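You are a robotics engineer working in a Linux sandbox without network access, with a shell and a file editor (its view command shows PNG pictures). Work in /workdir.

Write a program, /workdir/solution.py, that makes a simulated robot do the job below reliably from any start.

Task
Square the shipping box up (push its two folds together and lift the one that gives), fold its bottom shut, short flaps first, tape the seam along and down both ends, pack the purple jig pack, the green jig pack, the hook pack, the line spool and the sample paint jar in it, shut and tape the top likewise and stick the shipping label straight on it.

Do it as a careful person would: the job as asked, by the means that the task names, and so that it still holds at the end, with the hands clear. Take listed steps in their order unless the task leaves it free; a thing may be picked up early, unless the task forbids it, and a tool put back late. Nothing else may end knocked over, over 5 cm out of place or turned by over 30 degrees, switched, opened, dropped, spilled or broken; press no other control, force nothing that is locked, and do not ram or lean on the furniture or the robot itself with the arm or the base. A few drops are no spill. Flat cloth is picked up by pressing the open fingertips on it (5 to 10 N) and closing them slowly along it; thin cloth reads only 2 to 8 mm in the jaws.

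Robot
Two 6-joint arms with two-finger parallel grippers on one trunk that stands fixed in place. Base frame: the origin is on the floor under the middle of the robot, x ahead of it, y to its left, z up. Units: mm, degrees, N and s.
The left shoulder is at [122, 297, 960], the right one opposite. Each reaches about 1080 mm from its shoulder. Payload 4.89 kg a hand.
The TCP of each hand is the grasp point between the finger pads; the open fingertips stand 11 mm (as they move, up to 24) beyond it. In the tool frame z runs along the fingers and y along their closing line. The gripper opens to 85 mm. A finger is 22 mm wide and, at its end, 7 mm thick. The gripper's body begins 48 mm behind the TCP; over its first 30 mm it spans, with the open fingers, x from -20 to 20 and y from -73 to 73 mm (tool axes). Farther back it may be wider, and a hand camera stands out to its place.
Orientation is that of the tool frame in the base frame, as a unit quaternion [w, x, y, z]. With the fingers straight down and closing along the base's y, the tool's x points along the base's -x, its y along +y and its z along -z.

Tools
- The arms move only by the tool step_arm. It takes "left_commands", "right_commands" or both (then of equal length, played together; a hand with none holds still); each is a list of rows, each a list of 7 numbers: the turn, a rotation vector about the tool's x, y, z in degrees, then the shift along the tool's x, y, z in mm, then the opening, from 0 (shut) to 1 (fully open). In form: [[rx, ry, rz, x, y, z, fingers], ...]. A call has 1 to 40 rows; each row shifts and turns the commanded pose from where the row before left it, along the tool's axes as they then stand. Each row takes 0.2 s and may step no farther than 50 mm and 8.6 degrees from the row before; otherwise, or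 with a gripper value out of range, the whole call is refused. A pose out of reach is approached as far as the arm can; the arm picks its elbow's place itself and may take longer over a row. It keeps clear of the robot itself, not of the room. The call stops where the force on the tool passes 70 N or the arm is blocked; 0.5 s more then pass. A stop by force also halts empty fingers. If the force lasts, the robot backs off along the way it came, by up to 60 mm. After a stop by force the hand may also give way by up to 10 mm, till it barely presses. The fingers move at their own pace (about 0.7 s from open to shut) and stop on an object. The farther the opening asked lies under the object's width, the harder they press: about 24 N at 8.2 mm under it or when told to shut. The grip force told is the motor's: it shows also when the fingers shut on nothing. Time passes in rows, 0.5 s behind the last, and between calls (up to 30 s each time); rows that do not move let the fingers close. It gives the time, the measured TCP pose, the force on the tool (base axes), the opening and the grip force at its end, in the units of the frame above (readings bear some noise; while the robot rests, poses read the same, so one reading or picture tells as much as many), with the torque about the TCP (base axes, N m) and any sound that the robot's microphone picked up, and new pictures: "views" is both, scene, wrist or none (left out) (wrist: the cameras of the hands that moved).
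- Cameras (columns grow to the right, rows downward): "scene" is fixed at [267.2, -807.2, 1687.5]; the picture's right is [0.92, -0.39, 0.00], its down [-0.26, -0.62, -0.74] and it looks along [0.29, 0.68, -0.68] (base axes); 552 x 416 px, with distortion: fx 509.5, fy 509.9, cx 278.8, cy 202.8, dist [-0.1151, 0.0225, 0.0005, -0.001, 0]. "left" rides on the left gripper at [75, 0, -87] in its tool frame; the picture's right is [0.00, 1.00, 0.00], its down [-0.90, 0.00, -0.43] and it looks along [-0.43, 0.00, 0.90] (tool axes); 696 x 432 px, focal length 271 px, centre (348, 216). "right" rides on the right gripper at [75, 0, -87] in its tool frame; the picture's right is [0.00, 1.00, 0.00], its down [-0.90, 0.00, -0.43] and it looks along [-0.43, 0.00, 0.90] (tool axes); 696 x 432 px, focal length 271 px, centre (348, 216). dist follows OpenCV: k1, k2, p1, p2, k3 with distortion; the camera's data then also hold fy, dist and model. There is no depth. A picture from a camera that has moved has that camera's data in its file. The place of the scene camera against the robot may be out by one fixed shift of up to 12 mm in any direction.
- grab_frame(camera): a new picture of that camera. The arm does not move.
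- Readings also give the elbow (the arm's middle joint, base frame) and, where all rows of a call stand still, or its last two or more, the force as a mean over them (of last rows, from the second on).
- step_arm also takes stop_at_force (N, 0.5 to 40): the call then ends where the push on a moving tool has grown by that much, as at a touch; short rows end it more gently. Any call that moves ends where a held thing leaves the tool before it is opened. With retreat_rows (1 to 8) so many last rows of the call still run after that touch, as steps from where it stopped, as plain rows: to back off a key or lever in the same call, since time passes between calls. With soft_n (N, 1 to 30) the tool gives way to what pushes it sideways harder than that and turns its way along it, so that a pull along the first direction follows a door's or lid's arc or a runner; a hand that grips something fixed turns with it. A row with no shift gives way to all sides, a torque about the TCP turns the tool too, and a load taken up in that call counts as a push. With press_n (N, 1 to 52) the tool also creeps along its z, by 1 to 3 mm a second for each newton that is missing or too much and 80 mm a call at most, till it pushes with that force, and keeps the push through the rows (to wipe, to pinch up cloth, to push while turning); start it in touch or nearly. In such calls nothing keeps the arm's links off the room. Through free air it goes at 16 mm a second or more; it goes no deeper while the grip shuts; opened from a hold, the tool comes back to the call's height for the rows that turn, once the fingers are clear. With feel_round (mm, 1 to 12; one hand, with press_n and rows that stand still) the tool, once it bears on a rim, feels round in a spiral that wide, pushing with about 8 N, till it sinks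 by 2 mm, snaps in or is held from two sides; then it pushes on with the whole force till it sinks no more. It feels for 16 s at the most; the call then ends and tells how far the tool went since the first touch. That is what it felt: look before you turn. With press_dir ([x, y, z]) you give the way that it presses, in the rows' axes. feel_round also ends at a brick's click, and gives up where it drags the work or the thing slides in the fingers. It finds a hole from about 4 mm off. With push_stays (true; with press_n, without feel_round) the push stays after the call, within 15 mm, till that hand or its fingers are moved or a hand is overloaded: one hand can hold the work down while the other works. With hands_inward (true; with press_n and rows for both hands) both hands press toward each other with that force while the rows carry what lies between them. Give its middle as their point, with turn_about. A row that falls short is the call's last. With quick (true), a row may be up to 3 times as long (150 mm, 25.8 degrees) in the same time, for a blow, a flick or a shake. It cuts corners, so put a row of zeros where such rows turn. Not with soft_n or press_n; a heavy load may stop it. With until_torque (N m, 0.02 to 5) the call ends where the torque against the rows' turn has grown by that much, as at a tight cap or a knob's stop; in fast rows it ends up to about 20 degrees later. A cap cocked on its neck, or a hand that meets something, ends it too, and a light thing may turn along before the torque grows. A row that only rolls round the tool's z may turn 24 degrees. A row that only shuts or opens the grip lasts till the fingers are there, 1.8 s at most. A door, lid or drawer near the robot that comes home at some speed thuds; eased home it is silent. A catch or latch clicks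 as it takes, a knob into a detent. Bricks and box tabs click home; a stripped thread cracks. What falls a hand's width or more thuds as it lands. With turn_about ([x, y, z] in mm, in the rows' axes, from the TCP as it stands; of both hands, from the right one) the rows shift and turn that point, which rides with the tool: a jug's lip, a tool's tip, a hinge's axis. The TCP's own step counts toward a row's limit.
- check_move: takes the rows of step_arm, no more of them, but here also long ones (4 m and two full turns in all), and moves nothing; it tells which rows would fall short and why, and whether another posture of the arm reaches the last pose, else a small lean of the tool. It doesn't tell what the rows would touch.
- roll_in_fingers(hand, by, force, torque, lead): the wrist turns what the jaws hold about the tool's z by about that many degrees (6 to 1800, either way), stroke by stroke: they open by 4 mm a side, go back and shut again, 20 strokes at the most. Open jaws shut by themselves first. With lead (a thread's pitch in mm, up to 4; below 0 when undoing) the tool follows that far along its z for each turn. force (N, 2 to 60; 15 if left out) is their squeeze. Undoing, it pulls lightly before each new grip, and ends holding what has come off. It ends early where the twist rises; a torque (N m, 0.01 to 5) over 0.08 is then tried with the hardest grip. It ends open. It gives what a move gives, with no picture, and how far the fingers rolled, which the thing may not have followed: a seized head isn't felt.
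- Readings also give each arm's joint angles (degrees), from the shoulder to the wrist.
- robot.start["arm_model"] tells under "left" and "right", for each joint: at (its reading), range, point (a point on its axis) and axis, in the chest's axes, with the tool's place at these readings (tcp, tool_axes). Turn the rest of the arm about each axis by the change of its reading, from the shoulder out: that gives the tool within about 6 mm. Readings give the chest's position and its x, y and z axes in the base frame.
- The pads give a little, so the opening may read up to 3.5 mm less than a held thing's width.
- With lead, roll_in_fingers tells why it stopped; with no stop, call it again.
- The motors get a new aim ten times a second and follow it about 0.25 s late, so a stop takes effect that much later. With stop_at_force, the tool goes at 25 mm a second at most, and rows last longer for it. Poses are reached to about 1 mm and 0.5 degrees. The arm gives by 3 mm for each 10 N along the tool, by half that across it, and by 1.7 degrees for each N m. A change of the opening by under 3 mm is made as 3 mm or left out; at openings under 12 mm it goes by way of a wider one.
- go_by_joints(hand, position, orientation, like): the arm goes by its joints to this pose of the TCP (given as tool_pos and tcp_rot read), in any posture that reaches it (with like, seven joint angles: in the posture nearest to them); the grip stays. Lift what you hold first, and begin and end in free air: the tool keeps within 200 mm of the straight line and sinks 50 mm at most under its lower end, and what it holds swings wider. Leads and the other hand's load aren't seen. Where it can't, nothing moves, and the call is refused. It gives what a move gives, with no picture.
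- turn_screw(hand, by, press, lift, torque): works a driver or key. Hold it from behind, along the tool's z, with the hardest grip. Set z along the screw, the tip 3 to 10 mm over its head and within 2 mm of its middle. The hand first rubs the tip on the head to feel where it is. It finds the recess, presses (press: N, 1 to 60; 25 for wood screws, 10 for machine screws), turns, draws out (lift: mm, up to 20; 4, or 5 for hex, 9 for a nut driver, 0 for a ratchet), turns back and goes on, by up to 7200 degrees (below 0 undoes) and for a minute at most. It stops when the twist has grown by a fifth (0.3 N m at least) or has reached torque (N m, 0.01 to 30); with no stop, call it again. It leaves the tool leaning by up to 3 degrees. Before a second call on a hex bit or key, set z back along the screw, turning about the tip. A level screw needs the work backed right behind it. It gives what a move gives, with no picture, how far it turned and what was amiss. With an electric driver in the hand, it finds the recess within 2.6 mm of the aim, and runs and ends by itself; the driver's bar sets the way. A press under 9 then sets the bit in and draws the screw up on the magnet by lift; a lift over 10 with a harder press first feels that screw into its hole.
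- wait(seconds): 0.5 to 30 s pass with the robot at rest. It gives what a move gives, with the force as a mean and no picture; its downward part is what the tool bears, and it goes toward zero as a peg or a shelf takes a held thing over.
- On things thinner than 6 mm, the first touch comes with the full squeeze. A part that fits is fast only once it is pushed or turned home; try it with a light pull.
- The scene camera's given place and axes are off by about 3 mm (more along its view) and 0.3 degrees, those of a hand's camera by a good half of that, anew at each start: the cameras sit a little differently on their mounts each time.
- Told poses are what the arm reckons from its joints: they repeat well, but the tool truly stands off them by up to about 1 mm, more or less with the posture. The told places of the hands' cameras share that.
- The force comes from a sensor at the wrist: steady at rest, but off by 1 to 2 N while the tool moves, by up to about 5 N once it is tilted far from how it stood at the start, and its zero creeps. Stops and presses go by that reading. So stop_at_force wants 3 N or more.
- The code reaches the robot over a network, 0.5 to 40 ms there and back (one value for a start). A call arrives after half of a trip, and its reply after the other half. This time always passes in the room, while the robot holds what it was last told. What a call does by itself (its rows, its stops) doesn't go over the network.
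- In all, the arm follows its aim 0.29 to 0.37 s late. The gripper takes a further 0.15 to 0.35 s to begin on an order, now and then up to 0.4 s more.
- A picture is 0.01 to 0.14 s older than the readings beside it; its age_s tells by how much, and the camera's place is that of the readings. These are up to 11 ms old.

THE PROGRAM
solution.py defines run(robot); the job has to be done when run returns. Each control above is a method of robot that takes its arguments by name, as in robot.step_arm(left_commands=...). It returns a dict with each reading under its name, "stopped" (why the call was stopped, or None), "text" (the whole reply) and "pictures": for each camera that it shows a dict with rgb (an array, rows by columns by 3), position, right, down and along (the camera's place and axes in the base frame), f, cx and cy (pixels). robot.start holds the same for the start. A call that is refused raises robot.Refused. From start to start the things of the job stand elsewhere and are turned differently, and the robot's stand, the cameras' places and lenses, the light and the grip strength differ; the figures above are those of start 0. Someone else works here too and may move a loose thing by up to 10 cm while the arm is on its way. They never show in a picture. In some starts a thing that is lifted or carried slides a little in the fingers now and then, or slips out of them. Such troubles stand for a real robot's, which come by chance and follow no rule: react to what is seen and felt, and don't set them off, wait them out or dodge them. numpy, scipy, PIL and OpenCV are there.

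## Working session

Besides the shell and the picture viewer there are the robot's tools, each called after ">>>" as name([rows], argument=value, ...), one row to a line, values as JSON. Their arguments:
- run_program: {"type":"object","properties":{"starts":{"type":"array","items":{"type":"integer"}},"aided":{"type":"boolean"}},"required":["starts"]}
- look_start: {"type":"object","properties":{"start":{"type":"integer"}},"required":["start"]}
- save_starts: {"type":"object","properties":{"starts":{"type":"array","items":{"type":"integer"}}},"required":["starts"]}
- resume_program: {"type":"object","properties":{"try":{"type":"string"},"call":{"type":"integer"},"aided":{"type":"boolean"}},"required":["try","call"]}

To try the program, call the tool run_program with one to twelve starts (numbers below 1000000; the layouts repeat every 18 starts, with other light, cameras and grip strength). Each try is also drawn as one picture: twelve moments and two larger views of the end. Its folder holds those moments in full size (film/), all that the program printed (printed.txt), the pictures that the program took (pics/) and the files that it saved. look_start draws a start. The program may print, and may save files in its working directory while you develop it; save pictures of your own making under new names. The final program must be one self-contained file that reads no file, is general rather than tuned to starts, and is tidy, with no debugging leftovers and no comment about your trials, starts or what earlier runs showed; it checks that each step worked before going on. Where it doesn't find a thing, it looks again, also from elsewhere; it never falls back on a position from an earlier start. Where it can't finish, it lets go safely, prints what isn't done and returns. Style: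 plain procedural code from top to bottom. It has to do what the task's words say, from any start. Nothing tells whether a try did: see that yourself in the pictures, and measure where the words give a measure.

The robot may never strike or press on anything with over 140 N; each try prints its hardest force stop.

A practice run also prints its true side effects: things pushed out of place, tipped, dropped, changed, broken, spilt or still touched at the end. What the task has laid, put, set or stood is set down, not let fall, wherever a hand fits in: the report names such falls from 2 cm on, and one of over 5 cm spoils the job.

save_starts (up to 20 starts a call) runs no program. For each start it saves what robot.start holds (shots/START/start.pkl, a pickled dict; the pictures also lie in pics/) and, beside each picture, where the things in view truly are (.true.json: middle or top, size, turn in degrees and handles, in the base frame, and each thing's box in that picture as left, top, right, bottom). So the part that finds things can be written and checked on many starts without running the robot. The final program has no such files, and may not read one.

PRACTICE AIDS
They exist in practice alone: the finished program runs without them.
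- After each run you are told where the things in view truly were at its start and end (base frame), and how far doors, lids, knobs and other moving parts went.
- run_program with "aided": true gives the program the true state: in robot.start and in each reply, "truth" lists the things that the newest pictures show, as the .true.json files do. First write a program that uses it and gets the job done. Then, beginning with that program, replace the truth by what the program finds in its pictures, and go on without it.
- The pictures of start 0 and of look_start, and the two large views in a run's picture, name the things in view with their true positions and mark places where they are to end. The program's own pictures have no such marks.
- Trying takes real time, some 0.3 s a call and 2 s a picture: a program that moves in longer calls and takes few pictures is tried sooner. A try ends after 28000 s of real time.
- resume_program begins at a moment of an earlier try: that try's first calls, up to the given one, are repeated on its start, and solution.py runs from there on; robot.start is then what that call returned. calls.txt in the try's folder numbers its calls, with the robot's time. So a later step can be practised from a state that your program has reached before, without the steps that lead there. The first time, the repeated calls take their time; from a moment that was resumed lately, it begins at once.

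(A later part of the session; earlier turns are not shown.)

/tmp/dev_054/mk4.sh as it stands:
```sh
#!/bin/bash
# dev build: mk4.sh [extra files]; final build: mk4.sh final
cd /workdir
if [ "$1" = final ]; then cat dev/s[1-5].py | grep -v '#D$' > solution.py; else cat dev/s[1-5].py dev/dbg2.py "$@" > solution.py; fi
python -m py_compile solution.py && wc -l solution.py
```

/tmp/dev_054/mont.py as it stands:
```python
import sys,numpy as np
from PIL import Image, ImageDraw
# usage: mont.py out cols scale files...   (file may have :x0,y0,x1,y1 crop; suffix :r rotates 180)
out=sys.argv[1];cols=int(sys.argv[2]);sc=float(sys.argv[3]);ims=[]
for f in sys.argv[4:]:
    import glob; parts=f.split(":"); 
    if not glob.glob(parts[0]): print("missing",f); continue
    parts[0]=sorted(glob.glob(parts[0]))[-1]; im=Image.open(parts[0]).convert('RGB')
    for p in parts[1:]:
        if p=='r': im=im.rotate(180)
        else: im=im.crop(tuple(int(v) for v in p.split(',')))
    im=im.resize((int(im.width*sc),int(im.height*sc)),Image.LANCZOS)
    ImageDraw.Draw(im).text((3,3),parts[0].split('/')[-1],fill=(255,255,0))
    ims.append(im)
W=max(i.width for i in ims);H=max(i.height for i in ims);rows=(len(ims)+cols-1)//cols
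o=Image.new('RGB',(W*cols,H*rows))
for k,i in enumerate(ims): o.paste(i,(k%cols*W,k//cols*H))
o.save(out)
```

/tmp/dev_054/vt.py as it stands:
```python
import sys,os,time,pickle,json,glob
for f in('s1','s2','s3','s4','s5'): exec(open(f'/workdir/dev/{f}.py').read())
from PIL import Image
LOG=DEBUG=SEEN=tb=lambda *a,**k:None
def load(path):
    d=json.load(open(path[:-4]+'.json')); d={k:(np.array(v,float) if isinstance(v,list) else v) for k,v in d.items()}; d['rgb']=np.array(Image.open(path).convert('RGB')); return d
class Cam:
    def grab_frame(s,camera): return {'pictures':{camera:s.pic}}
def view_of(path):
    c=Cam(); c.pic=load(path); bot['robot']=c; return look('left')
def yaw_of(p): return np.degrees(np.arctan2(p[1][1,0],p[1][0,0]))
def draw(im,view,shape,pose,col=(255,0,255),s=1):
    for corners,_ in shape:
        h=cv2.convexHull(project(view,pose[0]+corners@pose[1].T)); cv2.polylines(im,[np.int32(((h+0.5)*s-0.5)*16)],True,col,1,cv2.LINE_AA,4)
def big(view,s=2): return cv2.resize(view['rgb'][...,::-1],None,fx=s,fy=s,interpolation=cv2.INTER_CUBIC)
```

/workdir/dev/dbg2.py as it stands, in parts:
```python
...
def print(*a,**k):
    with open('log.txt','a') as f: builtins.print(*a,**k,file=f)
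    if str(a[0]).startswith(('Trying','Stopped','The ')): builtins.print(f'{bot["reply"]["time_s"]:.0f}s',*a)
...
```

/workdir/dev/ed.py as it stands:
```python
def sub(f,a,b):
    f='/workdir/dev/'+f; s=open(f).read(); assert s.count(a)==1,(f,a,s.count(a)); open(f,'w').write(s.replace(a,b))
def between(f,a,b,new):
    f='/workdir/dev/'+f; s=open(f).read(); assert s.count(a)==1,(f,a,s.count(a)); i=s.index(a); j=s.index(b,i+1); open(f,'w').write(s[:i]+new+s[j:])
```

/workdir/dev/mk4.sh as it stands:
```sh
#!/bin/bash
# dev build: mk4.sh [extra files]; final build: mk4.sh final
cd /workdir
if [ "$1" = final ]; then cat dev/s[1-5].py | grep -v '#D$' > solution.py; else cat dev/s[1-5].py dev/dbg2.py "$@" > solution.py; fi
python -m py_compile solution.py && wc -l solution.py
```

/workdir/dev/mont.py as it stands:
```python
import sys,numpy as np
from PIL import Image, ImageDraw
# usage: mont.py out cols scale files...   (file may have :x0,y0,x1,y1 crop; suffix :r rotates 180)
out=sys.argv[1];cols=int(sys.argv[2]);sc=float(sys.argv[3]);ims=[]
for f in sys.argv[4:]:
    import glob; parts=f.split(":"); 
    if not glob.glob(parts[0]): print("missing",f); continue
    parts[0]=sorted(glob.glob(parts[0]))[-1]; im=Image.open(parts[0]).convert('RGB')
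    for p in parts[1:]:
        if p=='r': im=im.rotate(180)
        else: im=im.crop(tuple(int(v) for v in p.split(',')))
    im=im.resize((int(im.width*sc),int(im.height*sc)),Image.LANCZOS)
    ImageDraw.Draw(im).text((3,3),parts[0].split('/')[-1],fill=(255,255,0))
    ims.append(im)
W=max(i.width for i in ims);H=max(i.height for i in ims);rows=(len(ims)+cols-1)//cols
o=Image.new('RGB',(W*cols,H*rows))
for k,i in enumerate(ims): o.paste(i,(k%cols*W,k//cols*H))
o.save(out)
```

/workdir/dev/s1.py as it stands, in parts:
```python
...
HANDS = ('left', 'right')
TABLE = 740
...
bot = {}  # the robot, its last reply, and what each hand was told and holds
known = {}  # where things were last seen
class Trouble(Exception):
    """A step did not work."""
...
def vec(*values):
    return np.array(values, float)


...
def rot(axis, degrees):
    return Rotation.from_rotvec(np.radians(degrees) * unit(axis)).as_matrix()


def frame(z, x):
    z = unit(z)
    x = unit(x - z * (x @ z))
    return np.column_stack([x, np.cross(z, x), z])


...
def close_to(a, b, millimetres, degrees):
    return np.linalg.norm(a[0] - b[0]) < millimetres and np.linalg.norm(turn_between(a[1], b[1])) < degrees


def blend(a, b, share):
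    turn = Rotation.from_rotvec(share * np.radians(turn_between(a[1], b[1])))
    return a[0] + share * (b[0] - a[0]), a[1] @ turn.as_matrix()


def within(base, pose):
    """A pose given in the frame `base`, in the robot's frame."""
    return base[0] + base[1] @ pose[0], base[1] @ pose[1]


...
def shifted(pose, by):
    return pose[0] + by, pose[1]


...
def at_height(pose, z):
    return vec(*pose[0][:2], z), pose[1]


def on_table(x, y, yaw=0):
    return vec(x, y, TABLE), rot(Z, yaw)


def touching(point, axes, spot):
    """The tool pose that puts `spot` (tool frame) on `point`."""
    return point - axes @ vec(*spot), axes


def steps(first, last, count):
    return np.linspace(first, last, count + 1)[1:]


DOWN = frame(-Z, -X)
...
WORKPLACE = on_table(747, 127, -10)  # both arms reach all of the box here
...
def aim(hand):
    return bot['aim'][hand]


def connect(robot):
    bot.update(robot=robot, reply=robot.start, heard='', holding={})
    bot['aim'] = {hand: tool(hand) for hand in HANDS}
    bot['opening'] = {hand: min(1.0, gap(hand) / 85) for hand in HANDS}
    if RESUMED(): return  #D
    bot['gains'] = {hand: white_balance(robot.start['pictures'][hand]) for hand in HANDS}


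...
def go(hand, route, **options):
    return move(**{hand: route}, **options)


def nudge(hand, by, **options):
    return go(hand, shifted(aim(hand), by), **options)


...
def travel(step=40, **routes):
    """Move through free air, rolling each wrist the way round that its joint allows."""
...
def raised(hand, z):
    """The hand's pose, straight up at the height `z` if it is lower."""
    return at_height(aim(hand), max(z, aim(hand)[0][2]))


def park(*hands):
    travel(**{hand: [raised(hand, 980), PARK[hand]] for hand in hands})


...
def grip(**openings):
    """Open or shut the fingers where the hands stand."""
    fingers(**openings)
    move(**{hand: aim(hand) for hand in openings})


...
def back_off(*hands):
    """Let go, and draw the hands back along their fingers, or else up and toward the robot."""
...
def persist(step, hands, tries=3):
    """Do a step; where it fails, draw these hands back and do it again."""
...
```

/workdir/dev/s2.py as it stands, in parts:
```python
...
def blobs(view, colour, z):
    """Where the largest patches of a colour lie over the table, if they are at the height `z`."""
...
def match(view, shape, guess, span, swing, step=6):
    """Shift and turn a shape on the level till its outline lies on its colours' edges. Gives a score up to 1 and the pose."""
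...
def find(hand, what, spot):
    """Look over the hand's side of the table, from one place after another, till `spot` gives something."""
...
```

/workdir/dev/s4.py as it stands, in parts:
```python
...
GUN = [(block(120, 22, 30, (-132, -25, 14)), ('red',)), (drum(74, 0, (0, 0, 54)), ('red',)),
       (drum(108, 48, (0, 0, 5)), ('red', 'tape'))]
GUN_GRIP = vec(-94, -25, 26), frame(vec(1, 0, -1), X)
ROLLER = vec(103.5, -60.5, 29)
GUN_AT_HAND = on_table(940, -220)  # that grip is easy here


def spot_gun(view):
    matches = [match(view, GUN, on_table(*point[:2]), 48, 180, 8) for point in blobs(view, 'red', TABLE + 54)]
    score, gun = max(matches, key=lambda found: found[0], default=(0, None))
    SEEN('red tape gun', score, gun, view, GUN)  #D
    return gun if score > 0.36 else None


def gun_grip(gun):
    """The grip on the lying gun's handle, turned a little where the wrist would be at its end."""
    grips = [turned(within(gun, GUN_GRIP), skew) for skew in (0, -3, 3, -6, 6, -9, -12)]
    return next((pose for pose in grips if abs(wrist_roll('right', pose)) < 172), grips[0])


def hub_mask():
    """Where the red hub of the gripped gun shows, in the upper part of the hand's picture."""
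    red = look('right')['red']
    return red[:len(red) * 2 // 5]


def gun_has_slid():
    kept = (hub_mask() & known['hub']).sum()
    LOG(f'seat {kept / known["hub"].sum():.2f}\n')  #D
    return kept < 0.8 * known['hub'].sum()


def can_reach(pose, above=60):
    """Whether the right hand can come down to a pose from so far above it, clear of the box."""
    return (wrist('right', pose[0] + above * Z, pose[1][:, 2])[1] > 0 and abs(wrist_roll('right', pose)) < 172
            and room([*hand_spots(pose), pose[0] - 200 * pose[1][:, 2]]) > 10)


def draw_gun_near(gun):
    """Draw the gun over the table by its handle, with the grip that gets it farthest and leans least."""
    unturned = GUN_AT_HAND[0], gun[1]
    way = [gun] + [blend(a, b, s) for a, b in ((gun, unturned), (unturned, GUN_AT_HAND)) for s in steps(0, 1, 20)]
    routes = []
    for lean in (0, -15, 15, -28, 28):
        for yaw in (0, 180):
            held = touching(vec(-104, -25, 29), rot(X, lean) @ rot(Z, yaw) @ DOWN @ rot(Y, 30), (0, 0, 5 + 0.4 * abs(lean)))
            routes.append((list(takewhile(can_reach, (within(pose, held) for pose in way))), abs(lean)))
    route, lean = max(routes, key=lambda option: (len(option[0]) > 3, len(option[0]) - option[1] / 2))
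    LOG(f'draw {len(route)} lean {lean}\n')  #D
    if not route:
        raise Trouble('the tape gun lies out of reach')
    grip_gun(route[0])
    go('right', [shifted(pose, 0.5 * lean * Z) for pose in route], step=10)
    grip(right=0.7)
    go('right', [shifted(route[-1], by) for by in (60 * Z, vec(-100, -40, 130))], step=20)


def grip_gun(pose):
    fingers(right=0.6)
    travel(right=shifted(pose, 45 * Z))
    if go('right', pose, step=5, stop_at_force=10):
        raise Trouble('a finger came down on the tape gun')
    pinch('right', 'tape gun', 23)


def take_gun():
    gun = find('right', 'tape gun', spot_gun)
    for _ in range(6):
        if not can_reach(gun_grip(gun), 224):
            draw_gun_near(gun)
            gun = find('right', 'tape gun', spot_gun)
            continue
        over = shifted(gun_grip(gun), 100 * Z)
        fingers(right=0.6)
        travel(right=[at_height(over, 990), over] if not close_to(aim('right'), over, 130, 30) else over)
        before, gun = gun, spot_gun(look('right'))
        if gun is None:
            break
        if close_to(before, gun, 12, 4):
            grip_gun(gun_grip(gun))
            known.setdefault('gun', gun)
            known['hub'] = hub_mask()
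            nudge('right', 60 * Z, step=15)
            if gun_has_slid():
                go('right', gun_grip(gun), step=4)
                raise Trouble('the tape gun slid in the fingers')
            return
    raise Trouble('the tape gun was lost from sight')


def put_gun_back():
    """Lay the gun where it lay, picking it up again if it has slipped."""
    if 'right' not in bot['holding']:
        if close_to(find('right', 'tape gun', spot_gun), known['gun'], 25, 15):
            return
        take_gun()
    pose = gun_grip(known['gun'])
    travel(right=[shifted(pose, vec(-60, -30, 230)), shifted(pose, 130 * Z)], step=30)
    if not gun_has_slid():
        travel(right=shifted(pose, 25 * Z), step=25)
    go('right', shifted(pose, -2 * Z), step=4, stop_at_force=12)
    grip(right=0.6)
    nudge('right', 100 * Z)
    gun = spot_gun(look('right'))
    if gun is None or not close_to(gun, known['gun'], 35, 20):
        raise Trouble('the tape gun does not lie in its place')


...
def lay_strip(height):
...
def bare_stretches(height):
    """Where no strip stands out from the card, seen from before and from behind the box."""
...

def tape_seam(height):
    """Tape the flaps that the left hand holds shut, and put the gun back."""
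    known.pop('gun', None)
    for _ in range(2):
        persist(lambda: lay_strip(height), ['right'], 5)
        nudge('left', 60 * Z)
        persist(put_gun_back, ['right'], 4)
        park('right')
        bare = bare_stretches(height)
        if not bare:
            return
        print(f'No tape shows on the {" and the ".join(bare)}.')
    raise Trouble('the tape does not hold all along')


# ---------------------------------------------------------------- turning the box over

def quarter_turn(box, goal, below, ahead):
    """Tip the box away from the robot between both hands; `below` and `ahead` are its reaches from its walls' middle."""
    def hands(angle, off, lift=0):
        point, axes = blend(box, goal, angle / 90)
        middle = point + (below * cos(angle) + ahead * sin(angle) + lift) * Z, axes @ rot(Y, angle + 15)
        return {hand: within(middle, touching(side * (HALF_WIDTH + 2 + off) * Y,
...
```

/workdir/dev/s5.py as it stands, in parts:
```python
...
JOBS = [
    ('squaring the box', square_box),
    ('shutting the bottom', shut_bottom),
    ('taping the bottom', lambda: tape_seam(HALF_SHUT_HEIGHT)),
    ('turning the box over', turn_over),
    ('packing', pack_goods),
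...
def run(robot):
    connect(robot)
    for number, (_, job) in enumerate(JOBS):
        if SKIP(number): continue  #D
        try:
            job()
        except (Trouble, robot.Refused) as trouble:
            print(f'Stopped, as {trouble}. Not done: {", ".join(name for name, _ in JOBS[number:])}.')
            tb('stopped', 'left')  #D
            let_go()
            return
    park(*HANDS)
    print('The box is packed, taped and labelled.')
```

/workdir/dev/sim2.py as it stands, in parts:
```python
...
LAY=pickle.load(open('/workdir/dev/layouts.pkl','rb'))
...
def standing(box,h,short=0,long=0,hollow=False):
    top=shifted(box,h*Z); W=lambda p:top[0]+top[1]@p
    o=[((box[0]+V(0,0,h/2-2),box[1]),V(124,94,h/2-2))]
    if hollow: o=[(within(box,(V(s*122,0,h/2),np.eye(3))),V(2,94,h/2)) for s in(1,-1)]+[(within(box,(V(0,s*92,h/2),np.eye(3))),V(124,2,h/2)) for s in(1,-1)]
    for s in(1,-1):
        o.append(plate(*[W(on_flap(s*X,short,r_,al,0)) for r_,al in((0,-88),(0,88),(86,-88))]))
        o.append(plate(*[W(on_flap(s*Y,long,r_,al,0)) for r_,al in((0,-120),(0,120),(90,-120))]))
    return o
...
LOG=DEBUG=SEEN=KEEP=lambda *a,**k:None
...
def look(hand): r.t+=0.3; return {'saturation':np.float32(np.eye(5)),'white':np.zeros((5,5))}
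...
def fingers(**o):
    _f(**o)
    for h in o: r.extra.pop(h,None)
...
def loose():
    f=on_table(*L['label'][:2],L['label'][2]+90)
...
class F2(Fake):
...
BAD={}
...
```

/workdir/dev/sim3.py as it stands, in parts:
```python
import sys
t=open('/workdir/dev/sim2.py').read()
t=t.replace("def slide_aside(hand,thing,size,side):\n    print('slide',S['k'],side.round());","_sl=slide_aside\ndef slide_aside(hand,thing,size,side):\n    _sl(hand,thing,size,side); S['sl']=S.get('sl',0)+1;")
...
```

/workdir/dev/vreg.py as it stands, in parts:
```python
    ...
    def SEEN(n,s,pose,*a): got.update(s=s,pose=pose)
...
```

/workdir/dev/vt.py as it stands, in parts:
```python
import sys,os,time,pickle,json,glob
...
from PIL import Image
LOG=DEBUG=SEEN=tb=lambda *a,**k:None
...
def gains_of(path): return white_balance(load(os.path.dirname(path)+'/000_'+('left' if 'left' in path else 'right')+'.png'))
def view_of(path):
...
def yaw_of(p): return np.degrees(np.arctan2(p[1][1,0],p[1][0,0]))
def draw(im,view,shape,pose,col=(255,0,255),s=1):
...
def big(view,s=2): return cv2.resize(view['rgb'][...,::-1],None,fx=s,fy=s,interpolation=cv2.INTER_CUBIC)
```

View /tmp/m.png

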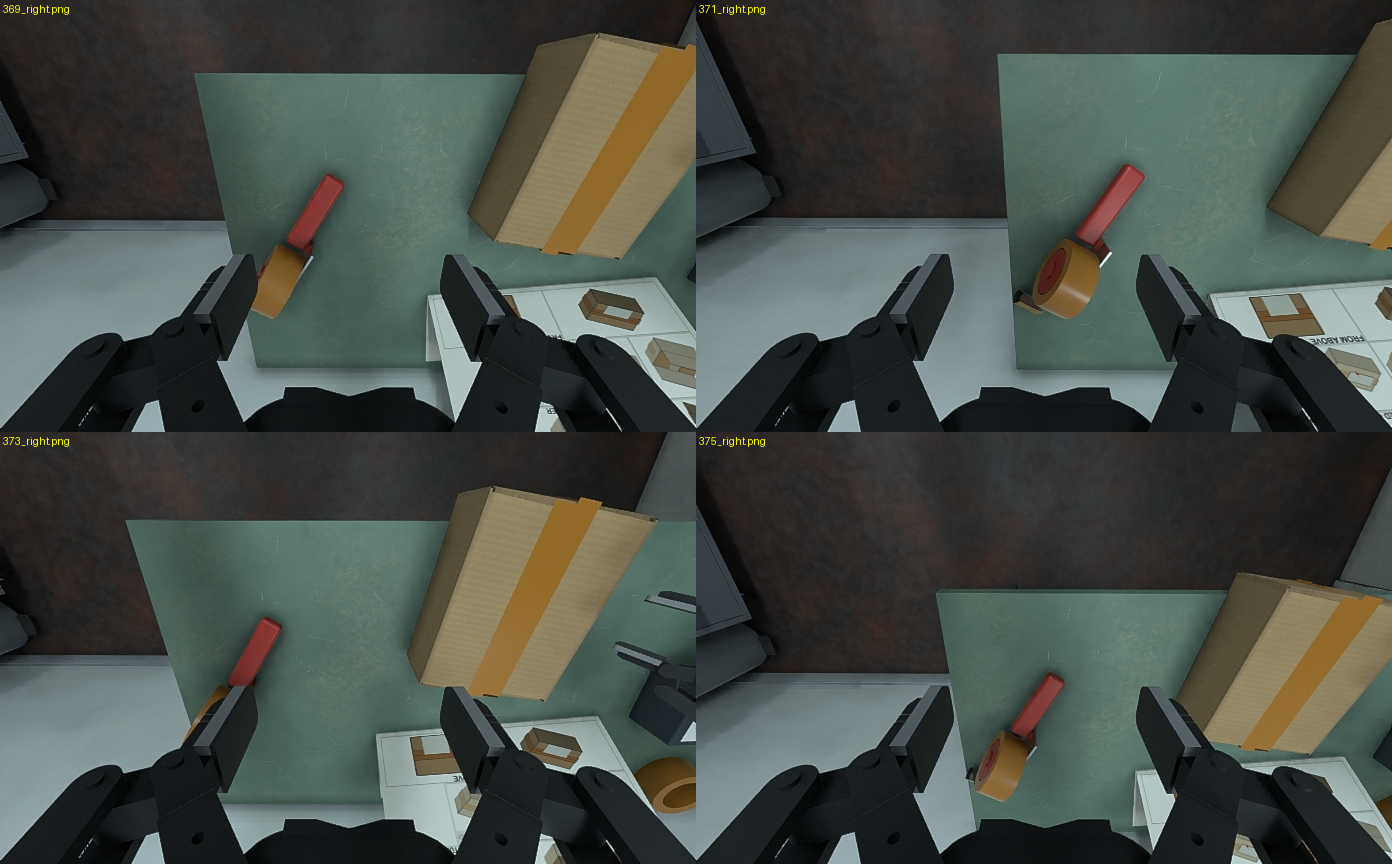

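```bash
cd /workdir; cat > /tmp/a.py <<'E'
exec(open('/workdir/dev/vt.py').read())
SID={90:(7,18),180:(0,28),270:(21,32)}
def shape(roll):
    p,h=SID[roll]; ax=rot(Y,-p)@rot(X,roll)
    return [((c-(-132,-25,29))@ax.T+h*Z,col) for c,col in GUN[::2]]
ims=[]
for f in sys.argv[1:]:
    v=view_of(f); t=time.time(); im=big(v,1); o=[]
    B=blobs(v,'red',TABLE+54); s,p=max((match(v,GUN,on_table(*b[:2]),48,180,8) for b in B),key=lambda f:f[0]); o.append(f'flat {s:.2f}')
    R=[]
    for r in SID:
        s,p=max((match(v,shape(r),on_table(*b[:2]),48,180,8) for b in blobs(v,'red',TABLE+35)),key=lambda f:f[0],default=(0,None)); o.append(f'{r}: {s:.2f} {p[0][:2].round()} {yaw_of(p):.0f}'); R.append((s,r,p))
    s,r,p=max(R,key=lambda f:f[0]); draw(im,v,shape(r),p,(255,255,0)); ims.append(im)
    print(f[-24:],len(B),' | '.join(o),round(time.time()-t,1))
cv2.imwrite('/tmp/m.png',np.vstack([np.hstack(ims[:2]),np.hstack(ims[2:4])]))
E
python /tmp/a.py runs/078_start721/pics/{369,371,373,375}_right.png runs/074_start705/pics/{304,319,091}_right.png runs/067_start555/pics/{133,144}_right.png
python - <<'E'
exec(open('/workdir/dev/vt.py').read())
v=view_of('runs/078_start721/pics/371_right.png')
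for u,w in((302,55),(320,369)):
    ray=v['axes']@vec(u-348,w-216,271.1); print((v['position']+ray*(740-v['position'][2])/ray[2]).round())
E
```

```text
rt721/pics/369_right.png 2 flat 0.18 | 90: 0.54 [ 839. -240.] -33 | 180: 0.27 [ 841. -238.] -31 | 270: 0.58 [ 836. -239.] -32 2.5
rt721/pics/371_right.png 2 flat 0.26 | 90: 0.60 [ 838. -239.] -33 | 180: 0.26 [ 851. -240.] -16 | 270: 0.43 [ 834. -239.] -31 2.4
rt721/pics/373_right.png 1 flat 0.10 | 90: 0.41 [ 841. -241.] -33 | 180: 0.23 [ 835. -242.] 147 | 270: 0.42 [ 837. -237.] -33 1.3
rt721/pics/375_right.png 2 flat 0.23 | 90: 0.52 [ 842. -242.] -32 | 180: 0.28 [ 837. -243.] -30 | 270: 0.47 [ 835. -241.] -30 2.4
rt705/pics/304_right.png 2 flat 0.63 | 90: 0.28 [ 884. -140.] -4 | 180: 0.35 [ 882. -146.] -1 | 270: 0.34 [ 878. -141.] -3 2.5
rt705/pics/319_right.png 2 flat 0.59 | 90: 0.42 [917. -14.] -68 | 180: 0.39 [917. -10.] -45 | 270: 0.30 [912. -11.] -65 2.3
rt705/pics/091_right.png 2 flat 0.67 | 90: 0.28 [ 885. -146.] 5 | 180: 0.39 [ 887. -150.] 7 | 270: 0.32 [ 878. -147.] 5 2.2
rt555/pics/133_right.png 2 flat 0.20 | 90: 0.19 [984.  66.] -110 | 180: 0.27 [966.  83.] -82 | 270: 0.20 [960.  83.] -101 1.9
rt555/pics/144_right.png 2 flat 0.21 | 90: 0.19 [987.  67.] -112 | 180: 0.23 [971.  86.] -84 | 270: 0.19 [970.  78.] -108 1.5
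[ 649. -397.  740.]
[1240. -400.  740.]
```

```bash
cd /workdir; cat > /tmp/e.py <<'E'
exec(open('dev/ed.py').read())
sub('s4.py','''GUN_GRIP = vec(-94, -25, 26), frame(vec(1, 0, -1), X)
ROLLER = vec(103.5, -60.5, 29)
GUN_AT_HAND = on_table(940, -220)  # that grip is easy here
''','''HANDLE, ROLLER = vec(-132, -25, 29), vec(103.5, -60.5, 29)
GUN_ON_EDGE = [((corners - HANDLE) @ (rot(Y, -7) @ rot(X, 90)).T + 18 * Z, colours) for corners, colours in GUN[::2]]
GUN_GRIP = vec(-94, -25, 26), frame(vec(1, 0, -1), X)
GUN_AT_HAND = on_table(940, -220)  # that grip is easy here
''')
between('s4.py','def spot_gun(view):','def gun_grip','''def spot_gun(view, shape=GUN, least=0.36):
    matches = [match(view, shape, on_table(*point[:2]), 48, 180, 8) for point in blobs(view, 'red', TABLE + 45)]
    score, gun = max(matches, key=lambda found: found[0], default=(0, None))
    SEEN('red tape gun', score, gun, view, shape)  #D
    return gun if score > least else None


def spot_gun_anyhow(view):
    """The gun's frame, and whether it stands on its edge, as it may after a fall."""
    gun = spot_gun(view)
    if gun:
        return gun, False
    handle = spot_gun(view, GUN_ON_EDGE, 0.45)
    return handle and (shifted(handle, -handle[1] @ (HANDLE * (X + Y))), True)


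''')
between('s4.py','def draw_gun_near(gun):','def put_gun_back():','''def grip_gun(pose):
    fingers(right=0.6)
    travel(right=shifted(pose, 45 * Z))
    if go('right', pose, step=5, stop_at_force=10):
        raise Trouble('a finger came down on the tape gun')
    pinch('right', 'tape gun', 26)


def draw_gun_near(gun, on_edge):
    """Draw the gun over the table by its handle, with the grip that gets it farthest, and tip it off its edge."""
    unturned = GUN_AT_HAND[0], gun[1]
    way = [gun] + [blend(a, b, s) for a, b in ((gun, unturned), (unturned, GUN_AT_HAND)) for s in steps(0, 1, 20)]
    routes = []
    for lean in (0, -15, 15, -28, 28):
        for axes in [DOWN] if on_edge else [rot(Z, yaw) @ DOWN @ rot(Y, 30) for yaw in (0, 180)]:
            held = touching(HANDLE + 28 * X, rot(X, lean) @ axes, (0, 0, 5 + 0.4 * abs(lean)))
            routes.append((list(takewhile(can_reach, (within(pose, held) for pose in way))), abs(lean)))
    route, lean = max(routes, key=lambda option: (len(option[0]) > 3, len(option[0]) - option[1] / 2))
    LOG(f'draw {len(route)} lean {lean}\\n')  #D
    if not route:
        raise Trouble('the tape gun lies out of reach')
    grip_gun(route[0])
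    go('right', [shifted(pose, 0.5 * lean * Z) for pose in route], step=10)
    away = 60 * Z
    if on_edge and len(route) == len(way):
        go('right', at_height((aim('right')[0], rot(X, -45) @ DOWN), TABLE + 46), turn=4)
        away = -40 * aim('right')[1][:, 2]
    grip(right=0.65)
    go('right', [shifted(aim('right'), by) for by in (away, away + (-100, -40, 70))], step=20)


def find_gun():
    """Find the gun; where a fall has left it out of reach or on its edge, put that right first."""
    for _ in range(5):
        gun, on_edge = find('right', 'tape gun', spot_gun_anyhow)
        if not on_edge and can_reach(gun_grip(gun), 224):
            return gun
        draw_gun_near(gun, on_edge)
    raise Trouble('the tape gun could not be brought within reach')


def take_gun():
    gun = find_gun()
    fingers(right=0.6)
    for _ in range(4):
        over = shifted(gun_grip(gun), 100 * Z)
        travel(right=[at_height(over, 990), over] if not close_to(aim('right'), over, 130, 30) else over)
        before, gun = gun, spot_gun(look('right'))
        if gun is None:
            break
        if close_to(before, gun, 12, 4):
            grip_gun(gun_grip(gun))
            known.setdefault('gun', gun)
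            known['hub'] = hub_mask()
            nudge('right', 60 * Z, step=15)
            if gun_has_slid():
                go('right', gun_grip(gun), step=4)
                raise Trouble('the tape gun slid in the fingers')
            return
    raise Trouble('the tape gun was lost from sight')


''')
sub('s4.py',"if close_to(find('right', 'tape gun', spot_gun), known['gun'], 25, 15):","if close_to(find_gun(), known['gun'], 25, 15):")
between('s4.py','def tape_seam(height):','# ---------------------------------------------------------------- turning','''def tape_seam(height):
    """Tape the flaps that the left hand holds shut, and put the gun back. Its place is remembered till it is there."""
    for _ in range(2):
        persist(lambda: lay_strip(height), ['right'], 5)
        nudge('left', 60 * Z)
        try:
            persist(put_gun_back, ['right'], 4)
            del known['gun']
        except Trouble as trouble:
            if 'right' in bot['holding']:
                raise
            print(f'Going on, though {trouble}.')
            back_off('right')
        park('right')
        bare = bare_stretches(height)
        if not bare:
            return
        print(f'No tape shows on the {" and the ".join(bare)}.')
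    raise Trouble('the tape does not hold all along')


''')
sub('s5.py',"""    print('The box is packed, taped and labelled.')
""","""    print('The box is packed, taped and labelled.')
    if 'gun' in known:
        print('Not done: putting the tape gun back.')
""")
E
python /tmp/e.py; sed -i "s/blobs(view, 'red', TABLE + 45)/blobs(view, 'red', TABLE + 50)/" dev/s4.py
cat > /tmp/s.py <<'E'
import sys
s=open('/workdir/dev/sim2.py').read(); s=s[:s.index('BAD={}')]
exec(s); BAD={}
for case in ((0,(963,-289,-33)),(1,(993,-120,-63)),(2,(900,-150,40)),(3,(950,-200,100))):
    r=F2(1,False); r.num=case[0]; L=LAY[1]; S={'t':[],'job':6}; known.clear(); known['box']=WORKPLACE; r.obst=standing(WORKPLACE,184,90,90)+loose(); connect(r)
    travel(left=(vec(700,130,935),DOWN),right=(vec(740,-190,1060),DOWN)); LOG=print
    pinch=lambda *a:None
    try: draw_gun_near(on_table(*case[1]),True); travel(right=[raised('right',980),(vec(740,-190,1060),DOWN)])
    except Trouble as t: print(t)
for w,d in BAD.items():
    if '<module>' not in w or 'raised' in w: print(w,d)
E
python /tmp/s.py; ONLY=gun python dev/vreg.py 1,1,1
cat > dev/r5.py <<'E'
FIRST=6
def SETUP(): known['box']=on_table(744,120,-11)
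def job6():
    g=on_table(965,-161,-12); known['gun']=shifted(g,g[1]@vec(39,9,0))
    persist(put_gun_back, ['right'], 4); del known['gun']; park('right'); print(bare_stretches(95))
JOBS[6]=('taping',job6)
E
dev/mk4.sh dev/r5.py
```

```text
draw 41 lean 0

draw 0 lean 0

the tape gun lies out of reach
draw 41 lean 0

draw 41 lean 15

1,1,1 pe gun 0.44/0.53 e2 n0
1415 solution.py
```

>>> resume_program(try="078_start721", call=299)

```text
start 721: the program ran to its end; ended at 733 s after 29 calls; force stops 0; side effects: none; picture: runs/079_start721/film.png
truly, at the start (base frame, mm): jig pack middle [730.0, 520.0, 754.0], turned -19.0 degrees; shipping box inside top [784.0, 290.0, 833.0], turned -90.0 degrees; jig pack middle [847.0, 668.0, 754.0], turned -112.0 degrees; hook pack middle [715.0, -82.0, 752.0], turned -61.0 degrees; line spool middle [676.0, -223.0, 752.0], turned 5.0 degrees; sample paint jar middle [751.0, 643.0, 767.0], turned 153.0 degrees; shipping label middle [907.0, 498.0, 815.0], turned -87.0 degrees; shipping box right bottom flap middle [737.0, 80.0, 745.0], turned to -0.0 degrees (shut 90.0, open 0.0); shipping box back bottom flap middle [733.0, 110.0, 752.0], turned to 0.0 degrees (shut 90.0, open 0.0); shipping box back wall middle [824.0, 110.0, 752.0], turned to 178.0 degrees (shut 90.0, open 0.0); shipping box front bottom flap middle [733.0, 290.0, 742.0], turned to 0.0 degrees (shut 90.0, open 0.0)
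truly, at the end (base frame, mm): shipping box middle [734.0, 31.0, 787.0], turned 169.0 degrees; jig pack middle [775.0, 87.0, 761.0], turned -101.0 degrees; shipping box inside top [751.0, 121.0, 748.0], turned 169.0 degrees; jig pack middle [707.0, 98.0, 761.0], turned 79.0 degrees; hook pack middle [709.0, 110.0, 787.0], turned -101.0 degrees; sample paint jar middle [788.0, 164.0, 775.0], turned -148.0 degrees; shipping label middle [907.0, 498.0, 815.0], turned -87.0 degrees; red tape gun middle [917.0, -289.0, 786.0], turned -33.0 degrees; shipping box back top flap middle [754.0, 167.0, 833.0], turned to 90.2 degrees (shut 90.0, open 0.0); shipping box back wall middle [763.0, 212.0, 787.0], turned to 92.0 degrees (shut 90.0, open 0.0); shipping box right top flap middle [674.0, 137.0, 829.0], turned to 89.9 degrees (shut 90.0, open 0.0); shipping box left top flap middle [823.0, 106.0, 829.0], turned to 89.9 degrees (shut 90.0, open 0.0); shipping box front top flap middle [743.0, 76.0, 833.0], turned to 90.2 degrees (shut 90.0, open 0.0); shipping box back bottom flap middle [754.0, 167.0, 742.0], turned to 90.0 degrees (shut 90.0, open 0.0); shipping box right bottom flap middle [674.0, 137.0, 745.0], turned to 89.7 degrees (shut 90.0, open 0.0); shipping box left wall middle [868.0, 99.0, 787.0], turned to 88.0 degrees (shut 90.0, open 0.0)
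truly, parts that move: shipping box right bottom flap turns from 90 (shut) to 0 (open) degrees: -0 at the start, -0.6 to 133.8 on the way, 89.7 at the end; shipping box back bottom flap turns from 90 (shut) to 0 (open) degrees: 0 at the start, -0.2 to 90.3 on the way, 90 at the end; shipping box back wall turns from 90 (shut) to 0 (open) degrees: 178 at the start, 47.2 to 178 on the way, 92 at the end; shipping box front bottom flap turns from 90 (shut) to 0 (open) degrees: 0 at the start, -3 to 90.3 on the way, 90 at the end; shipping box left bottom flap turns from 90 (shut) to 0 (open) degrees: 0 at the start, -0.4 to 135.5 on the way, 89.7 at the end; shipping box left wall turns from 90 (shut) to 0 (open) degrees: 2 at the start, 2 to 132.8 on the way, 88 at the end; shipping box left top flap turns from 90 (shut) to 0 (open) degrees: 0 at the start, 0 to 90.3 on the way, 89.9 at the end; shipping box front top flap turns from 90 (shut) to 0 (open) degrees: 0 at the start, 0 to 90.3 on the way, 90.2 at the end
691s Trying again, as the right hand missed the tape gun.
704s Trying again, as the right hand missed the tape gun.
716s Trying again, as the right hand missed the tape gun.
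729s Stopped, as the right hand missed the tape gun. Not done: taping, labelling.
```

```bash
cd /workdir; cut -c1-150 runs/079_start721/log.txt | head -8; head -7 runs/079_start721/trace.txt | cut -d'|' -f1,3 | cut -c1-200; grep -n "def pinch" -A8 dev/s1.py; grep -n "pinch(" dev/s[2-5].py
```

```text
== 6 t=677.1 
[d tape gun 0.09 [ 843. -234.] 122]
[d tape gun 0.50 [ 804. -228.] -33]
draw 41 lean 0
Trying again, as the right hand missed the tape gun.
[d tape gun 0.09 [ 844. -234.] 122]
[d tape gun 0.50 [ 804. -227.] -33]
draw 41 lean 0
683.8 find_gun:795 | [740,-190,1060] d[-0.2,-0.2,0.0] a0.4 F[1,0,0] T0.1 o84.7 g0 
686.6 grip_gun:763 | [865,-256,820] d[-0.0,0.5,0.6] a0.2 F[0,0,0] T0.1 o50.8 g0 
689.0 grip_gun:764 | [865,-256,774] d[-0.0,0.7,0.5] a0.2 F[0,0,0] T0.1 o50.8 g0 
691.1 grip_gun:766 | [865,-256,774] d[-0.1,0.6,0.0] a0.4 F[0,0,0] T0.2 o33.9 g30 
692.1 back_off:301 | [865,-256,774] d[0.1,0.4,-0.1] a0.4 F[0,-1,0] T0.1 o48.4 g0 
693.6 back_off:304 | [866,-256,844] d[0.3,0.3,-0.5] a0.1 F[0,-1,0] T0.1 o48.4 g0 
696.3 find_gun:795 | [740,-190,1060] d[-0.3,0.4,-0.1] a0.1 F[1,0,0] T0.1 o85.3 g0 
290:def pinch(hand, what, width=4, opening=0):
291-    """Close the fingers to an opening in mm, and check by their gap that they hold the thing."""
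292-    grip(**{hand: opening / 85})
293-    least = opening + 0.35 * (width - opening)
294-    if not least < gap(hand) < width + 6:
295-        raise Trouble(f'the {hand} hand missed the {what}')
296-    bot['holding'][hand] = what, least
297-
298-
dev/s3.py:67:    pinch(hand, 'short flap')
dev/s3.py:102:    pinch('left', 'short flap')
dev/s3.py:168:        pinch('left', 'long flap')
dev/s3.py:215:    pinch('right', 'long flap')
dev/s4.py:59:    pinch('right', 'tape gun', 26)
dev/s5.py:129:                pinch(hand, name, size[1], size[1] - 4)  # a full grip would crush a pack
```

```bash
cd /workdir; sed -i "s/pinch('right', 'tape gun', 26)/pinch('right', 'tape gun', 31)/" dev/s4.py; dev/mk4.sh dev/r5.py
```

```text
1415 solution.py
```

>>> resume_program(try="078_start721", call=299)

```text
start 721: the program ran to its end; ended at 786 s after 43 calls; force stops 0; side effects: none; picture: runs/080_start721/film.png
truly, at the start (base frame, mm): jig pack middle [730.0, 520.0, 754.0], turned -19.0 degrees; shipping box inside top [784.0, 290.0, 833.0], turned -90.0 degrees; jig pack middle [847.0, 668.0, 754.0], turned -112.0 degrees; hook pack middle [715.0, -82.0, 752.0], turned -61.0 degrees; line spool middle [676.0, -223.0, 752.0], turned 5.0 degrees; sample paint jar middle [751.0, 643.0, 767.0], turned 153.0 degrees; shipping label middle [907.0, 498.0, 815.0], turned -87.0 degrees; shipping box right bottom flap middle [737.0, 80.0, 745.0], turned to -0.0 degrees (shut 90.0, open 0.0); shipping box back bottom flap middle [733.0, 110.0, 752.0], turned to 0.0 degrees (shut 90.0, open 0.0); shipping box back wall middle [824.0, 110.0, 752.0], turned to 178.0 degrees (shut 90.0, open 0.0); shipping box front bottom flap middle [733.0, 290.0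, 742.0], turned to 0.0 degrees (shut 90.0, open 0.0)
truly, at the end (base frame, mm): shipping box middle [734.0, 31.0, 787.0], turned 169.0 degrees; shipping label middle [907.0, 498.0, 815.0], turned -87.0 degrees; shipping box back top flap middle [754.0, 167.0, 833.0], turned to 90.2 degrees (shut 90.0, open 0.0); shipping box back wall middle [763.0, 212.0, 787.0], turned to 92.0 degrees (shut 90.0, open 0.0); shipping box right top flap middle [674.0, 137.0, 829.0], turned to 89.9 degrees (shut 90.0, open 0.0); red tape gun middle [894.0, -222.0, 769.0], turned 15.0 degrees; shipping box left top flap middle [823.0, 106.0, 829.0], turned to 89.9 degrees (shut 90.0, open 0.0); shipping box front top flap middle [743.0, 76.0, 833.0], turned to 90.2 degrees (shut 90.0, open 0.0); shipping box right wall middle [629.0, 144.0, 787.0], turned to 88.0 degrees (shut 90.0, open 0.0); shipping box left wall middle [868.0, 99.0, 787.0], turned to 88.0 degrees (shut 90.0, open 0.0); shipping box front bottom flap middle [743.0, 76.0, 742.0], turned to 90.0 degrees (shut 90.0, open 0.0); label feeder middle [925.0, 499.0, 777.0], turned -87.0 degrees; shipping leaflet middle [1099.0, 182.0, 873.0], turned -84.0 degrees
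truly, parts that move: shipping box right bottom flap turns from 90 (shut) to 0 (open) degrees: -0 at the start, -0 to -0 on the way, -0 at the end; shipping box back bottom flap turns from 90 (shut) to 0 (open) degrees: 0 at the start, 0 to 0 on the way, 0 at the end; shipping box back wall turns from 90 (shut) to 0 (open) degrees: 178 at the start, 92 to 178 on the way, 92 at the end; shipping box front bottom flap turns from 90 (shut) to 0 (open) degrees: 0 at the start, 0 to 90 on the way, 90 at the end; shipping box back top flap turns from 90 (shut) to 0 (open) degrees: 90.2 at the start, 90.2 to 90.2 on the way, 90.2 at the end; shipping box right top flap turns from 90 (shut) to 0 (open) degrees: 89.9 at the start, 89.9 to 89.9 on the way, 89.9 at the end; shipping box front top flap turns from 90 (shut) to 0 (open) degrees: 90.2 at the start, 90.2 to 90.2 on the way, 90.2 at the end; shipping box left top flap turns from 90 (shut) to 0 (open) degrees: 89.9 at the start, 89.9 to 89.9 on the way, 89.9 at the end
720s Trying again, as the tape gun was lost from sight.
740s Trying again, as the tape gun was lost from sight.
760s Trying again, as the tape gun was lost from sight.
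780s Stopped, as the tape gun was lost from sight. Not done: taping, labelling.
```

```bash
cd /workdir; cut -c1-150 runs/080_start721/log.txt | head -10; head -12 runs/080_start721/trace.txt | cut -d'|' -f1,3 | cut -c1-200; ls runs/080_start721/seen*; python dev/mont.py /tmp/m.png 2 1.0 runs/080_start721/seen_0[2345]*
```

```text
== 6 t=677.1 
[d tape gun 0.09 [ 845. -235.] 123]
[d tape gun 0.51 [ 803. -227.] -33]
draw 41 lean 0
[d tape gun 0.46 [ 890. -221.] 15]
[d tape gun 0.46 [ 890. -221.] 15]
[d tape gun 0.33 [ 892. -223.] 16]
Trying again, as the tape gun was lost from sight.
[d tape gun 0.45 [ 890. -220.] 15]
[d tape gun 0.45 [ 890. -220.] 15]
683.8 find_gun:795 | [740,-190,1060] d[0.0,0.3,-0.2] a0.2 F[1,0,0] T0.1 o84.7 g0 
686.4 grip_gun:763 | [865,-256,819] d[0.6,0.4,0.3] a0.0 F[-1,0,0] T0.1 o50.8 g0 
688.9 grip_gun:764 | [864,-255,774] d[0.3,0.7,0.3] a0.2 F[0,0,0] T0.0 o50.8 g0 
691.0 grip_gun:766 | [864,-255,774] d[0.2,0.6,0.5] a0.2 F[0,-1,0] T0.1 o33.9 g29 
699.6 draw_gun_near:783 | [836,-243,774] d[0.4,-1.1,0.4] a0.4 F[0,1,-1] T0.1 o33.9 g30 
700.5 draw_gun_near:783 | [836,-246,774] d[-0.1,-0.5,0.2] a0.6 F[0,0,-1] T0.2 o33.9 g29 
703.5 draw_gun_near:786 | [837,-246,785] d[0.6,-0.9,-1.1] a0.7 F[2,1,-5] T0.7 o33.9 g30 
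705.2 draw_gun_near:788 | [836,-246,785] d[0.4,-1.2,-0.8] a0.6 F[3,0,0] T0.5 o55.7 g0 
707.7 draw_gun_near:789 | [737,-258,884] d[0.6,-0.8,-0.3] a0.1 F[3,0,-1] T0.4 o55.7 g0 
710.5 find_gun:795 | [740,-191,1060] d[0.1,-0.6,0.2] a0.5 F[0,0,0] T0.1 o85.3 g0 
712.4 find_gun:795 | [740,-190,1060] d[0.1,-0.5,0.4] a0.5 F[0,-1,-1] T0.1 o85.3 g0 
720.4 take_gun:807 | [842,-250,867] d[0.5,-0.3,0.6] a0.2 F[0,1,1] T0.3 o51.3 g0 
runs/080_start721/seen_01_pegun.jpg
runs/080_start721/seen_02_pegun.jpg
runs/080_start721/seen_03_pegun.jpg
runs/080_start721/seen_04_pegun.jpg
runs/080_start721/seen_05_pegun.jpg
runs/080_start721/seen_06_pegun.jpg
runs/080_start721/seen_07_pegun.jpg
runs/080_start721/seen_08_pegun.jpg
runs/080_start721/seen_09_pegun.jpg
runs/080_start721/seen_10_pegun.jpg
runs/080_start721/seen_11_pegun.jpg
runs/080_start721/seen_12_pegun.jpg
runs/080_start721/seen_13_pegun.jpg
runs/080_start721/seen_14_pegun.jpg
```

View /tmp/m.png

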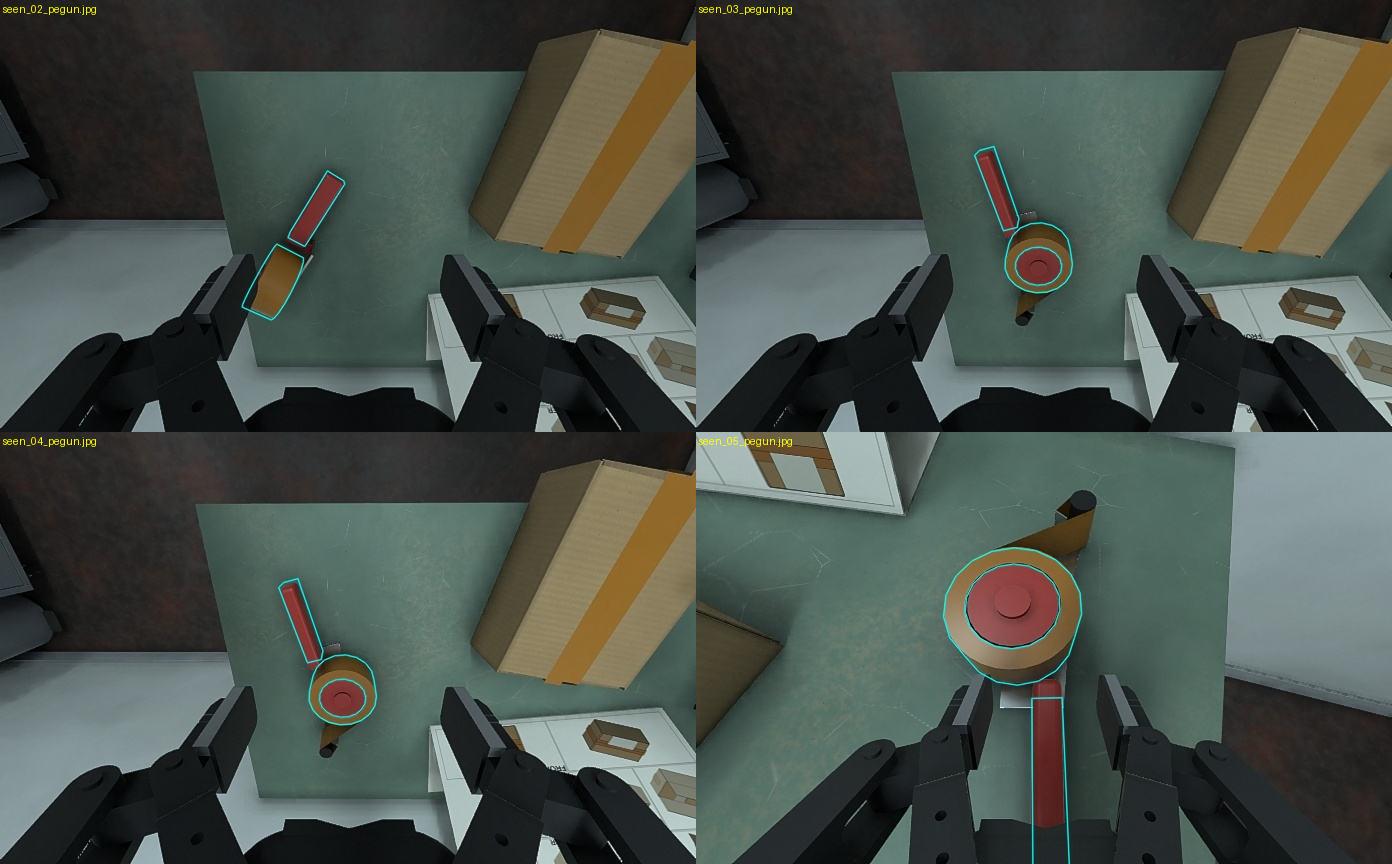

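```bash
cd /workdir; cat > /tmp/e.py <<'E'
exec(open('dev/ed.py').read())
sub('s4.py',"def spot_gun(view, shape=GUN, least=0.36):","def spot_gun(view, shape=GUN, least=0.28):")
sub('s4.py',"    gun = spot_gun(view)\n    if gun:\n","    gun = spot_gun(view, GUN, 0.38)\n    if gun:\n")
E
python /tmp/e.py; python - <<'E' >> dev/r5.py
exec(open('/workdir/dev/vt.py').read())
g={h:gains_of(f'runs/078_start721/pics/000_{h}.png').round(3).tolist() for h in HANDS}
print(f"def SETUP(): known['box']=on_table(744,120,-11); bot['gains']={{h:np.array(v) for h,v in {g}.items()}}")
E
tail -1 dev/r5.py; dev/mk4.sh dev/r5.py
```

```text
def SETUP(): known['box']=on_table(744,120,-11); bot['gains']={h:np.array(v) for h,v in {'left': [1.035, 1.0, 0.977], 'right': [1.182, 1.0, 0.907]}.items()}
1416 solution.py
```

>>> resume_program(try="078_start721", call=299)

```text
start 721: the program ran to its end; ended at 856 s after 76 calls; force stops 0; side effects: none; picture: runs/081_start721/film.png
truly, at the start (base frame, mm): jig pack middle [730.0, 520.0, 754.0], turned -19.0 degrees; shipping box inside top [784.0, 290.0, 833.0], turned -90.0 degrees; jig pack middle [847.0, 668.0, 754.0], turned -112.0 degrees; hook pack middle [715.0, -82.0, 752.0], turned -61.0 degrees; line spool middle [676.0, -223.0, 752.0], turned 5.0 degrees; sample paint jar middle [751.0, 643.0, 767.0], turned 153.0 degrees; shipping label middle [907.0, 498.0, 815.0], turned -87.0 degrees; shipping box right bottom flap middle [737.0, 80.0, 745.0], turned to -0.0 degrees (shut 90.0, open 0.0); shipping box back bottom flap middle [733.0, 110.0, 752.0], turned to 0.0 degrees (shut 90.0, open 0.0); shipping box back wall middle [824.0, 110.0, 752.0], turned to 178.0 degrees (shut 90.0, open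 0.0); shipping box front bottom flap middle [733.0, 290.0, 742.0], turned to 0.0 degrees (shut 90.0, open 0.0)
truly, at the end (base frame, mm): shipping box middle [733.0, 31.0, 787.0], turned 169.0 degrees; shipping label middle [734.0, 81.0, 835.0], turned -101.0 degrees; shipping box front top flap middle [741.0, 76.0, 833.0], turned to 90.1 degrees (shut 90.0, open 0.0); shipping box back wall middle [761.0, 213.0, 787.0], turned to 92.0 degrees (shut 90.0, open 0.0); shipping box back top flap middle [753.0, 168.0, 833.0], turned to 90.1 degrees (shut 90.0, open 0.0); shipping box right top flap middle [673.0, 138.0, 829.0], turned to 89.9 degrees (shut 90.0, open 0.0); label feeder middle [925.0, 499.0, 777.0], turned -87.0 degrees
truly, parts that move: shipping box right bottom flap turns from 90 (shut) to 0 (open) degrees: -0 at the start, -0 to -0 on the way, -0 at the end; shipping box back bottom flap turns from 90 (shut) to 0 (open) degrees: 0 at the start, 0 to 90 on the way, 90 at the end; shipping box back wall turns from 90 (shut) to 0 (open) degrees: 178 at the start, 92 to 178 on the way, 92 at the end; shipping box front bottom flap turns from 90 (shut) to 0 (open) degrees: 0 at the start, 0 to 90 on the way, 90 at the end; shipping box back top flap turns from 90 (shut) to 0 (open) degrees: 90.2 at the start, 90.1 to 90.2 on the way, 90.1 at the end; shipping box right top flap turns from 90 (shut) to 0 (open) degrees: 89.9 at the start, 89.9 to 89.9 on the way, 89.9 at the end; shipping box front top flap turns from 90 (shut) to 0 (open) degrees: 90.2 at the start, 90.1 to 90.2 on the way, 90.1 at the end; shipping box left top flap turns from 90 (shut) to 0 (open) degrees: 89.9 at the start, 89.9 to 89.9 on the way, 89.9 at the end
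856s The box is packed, taped and labelled.
```

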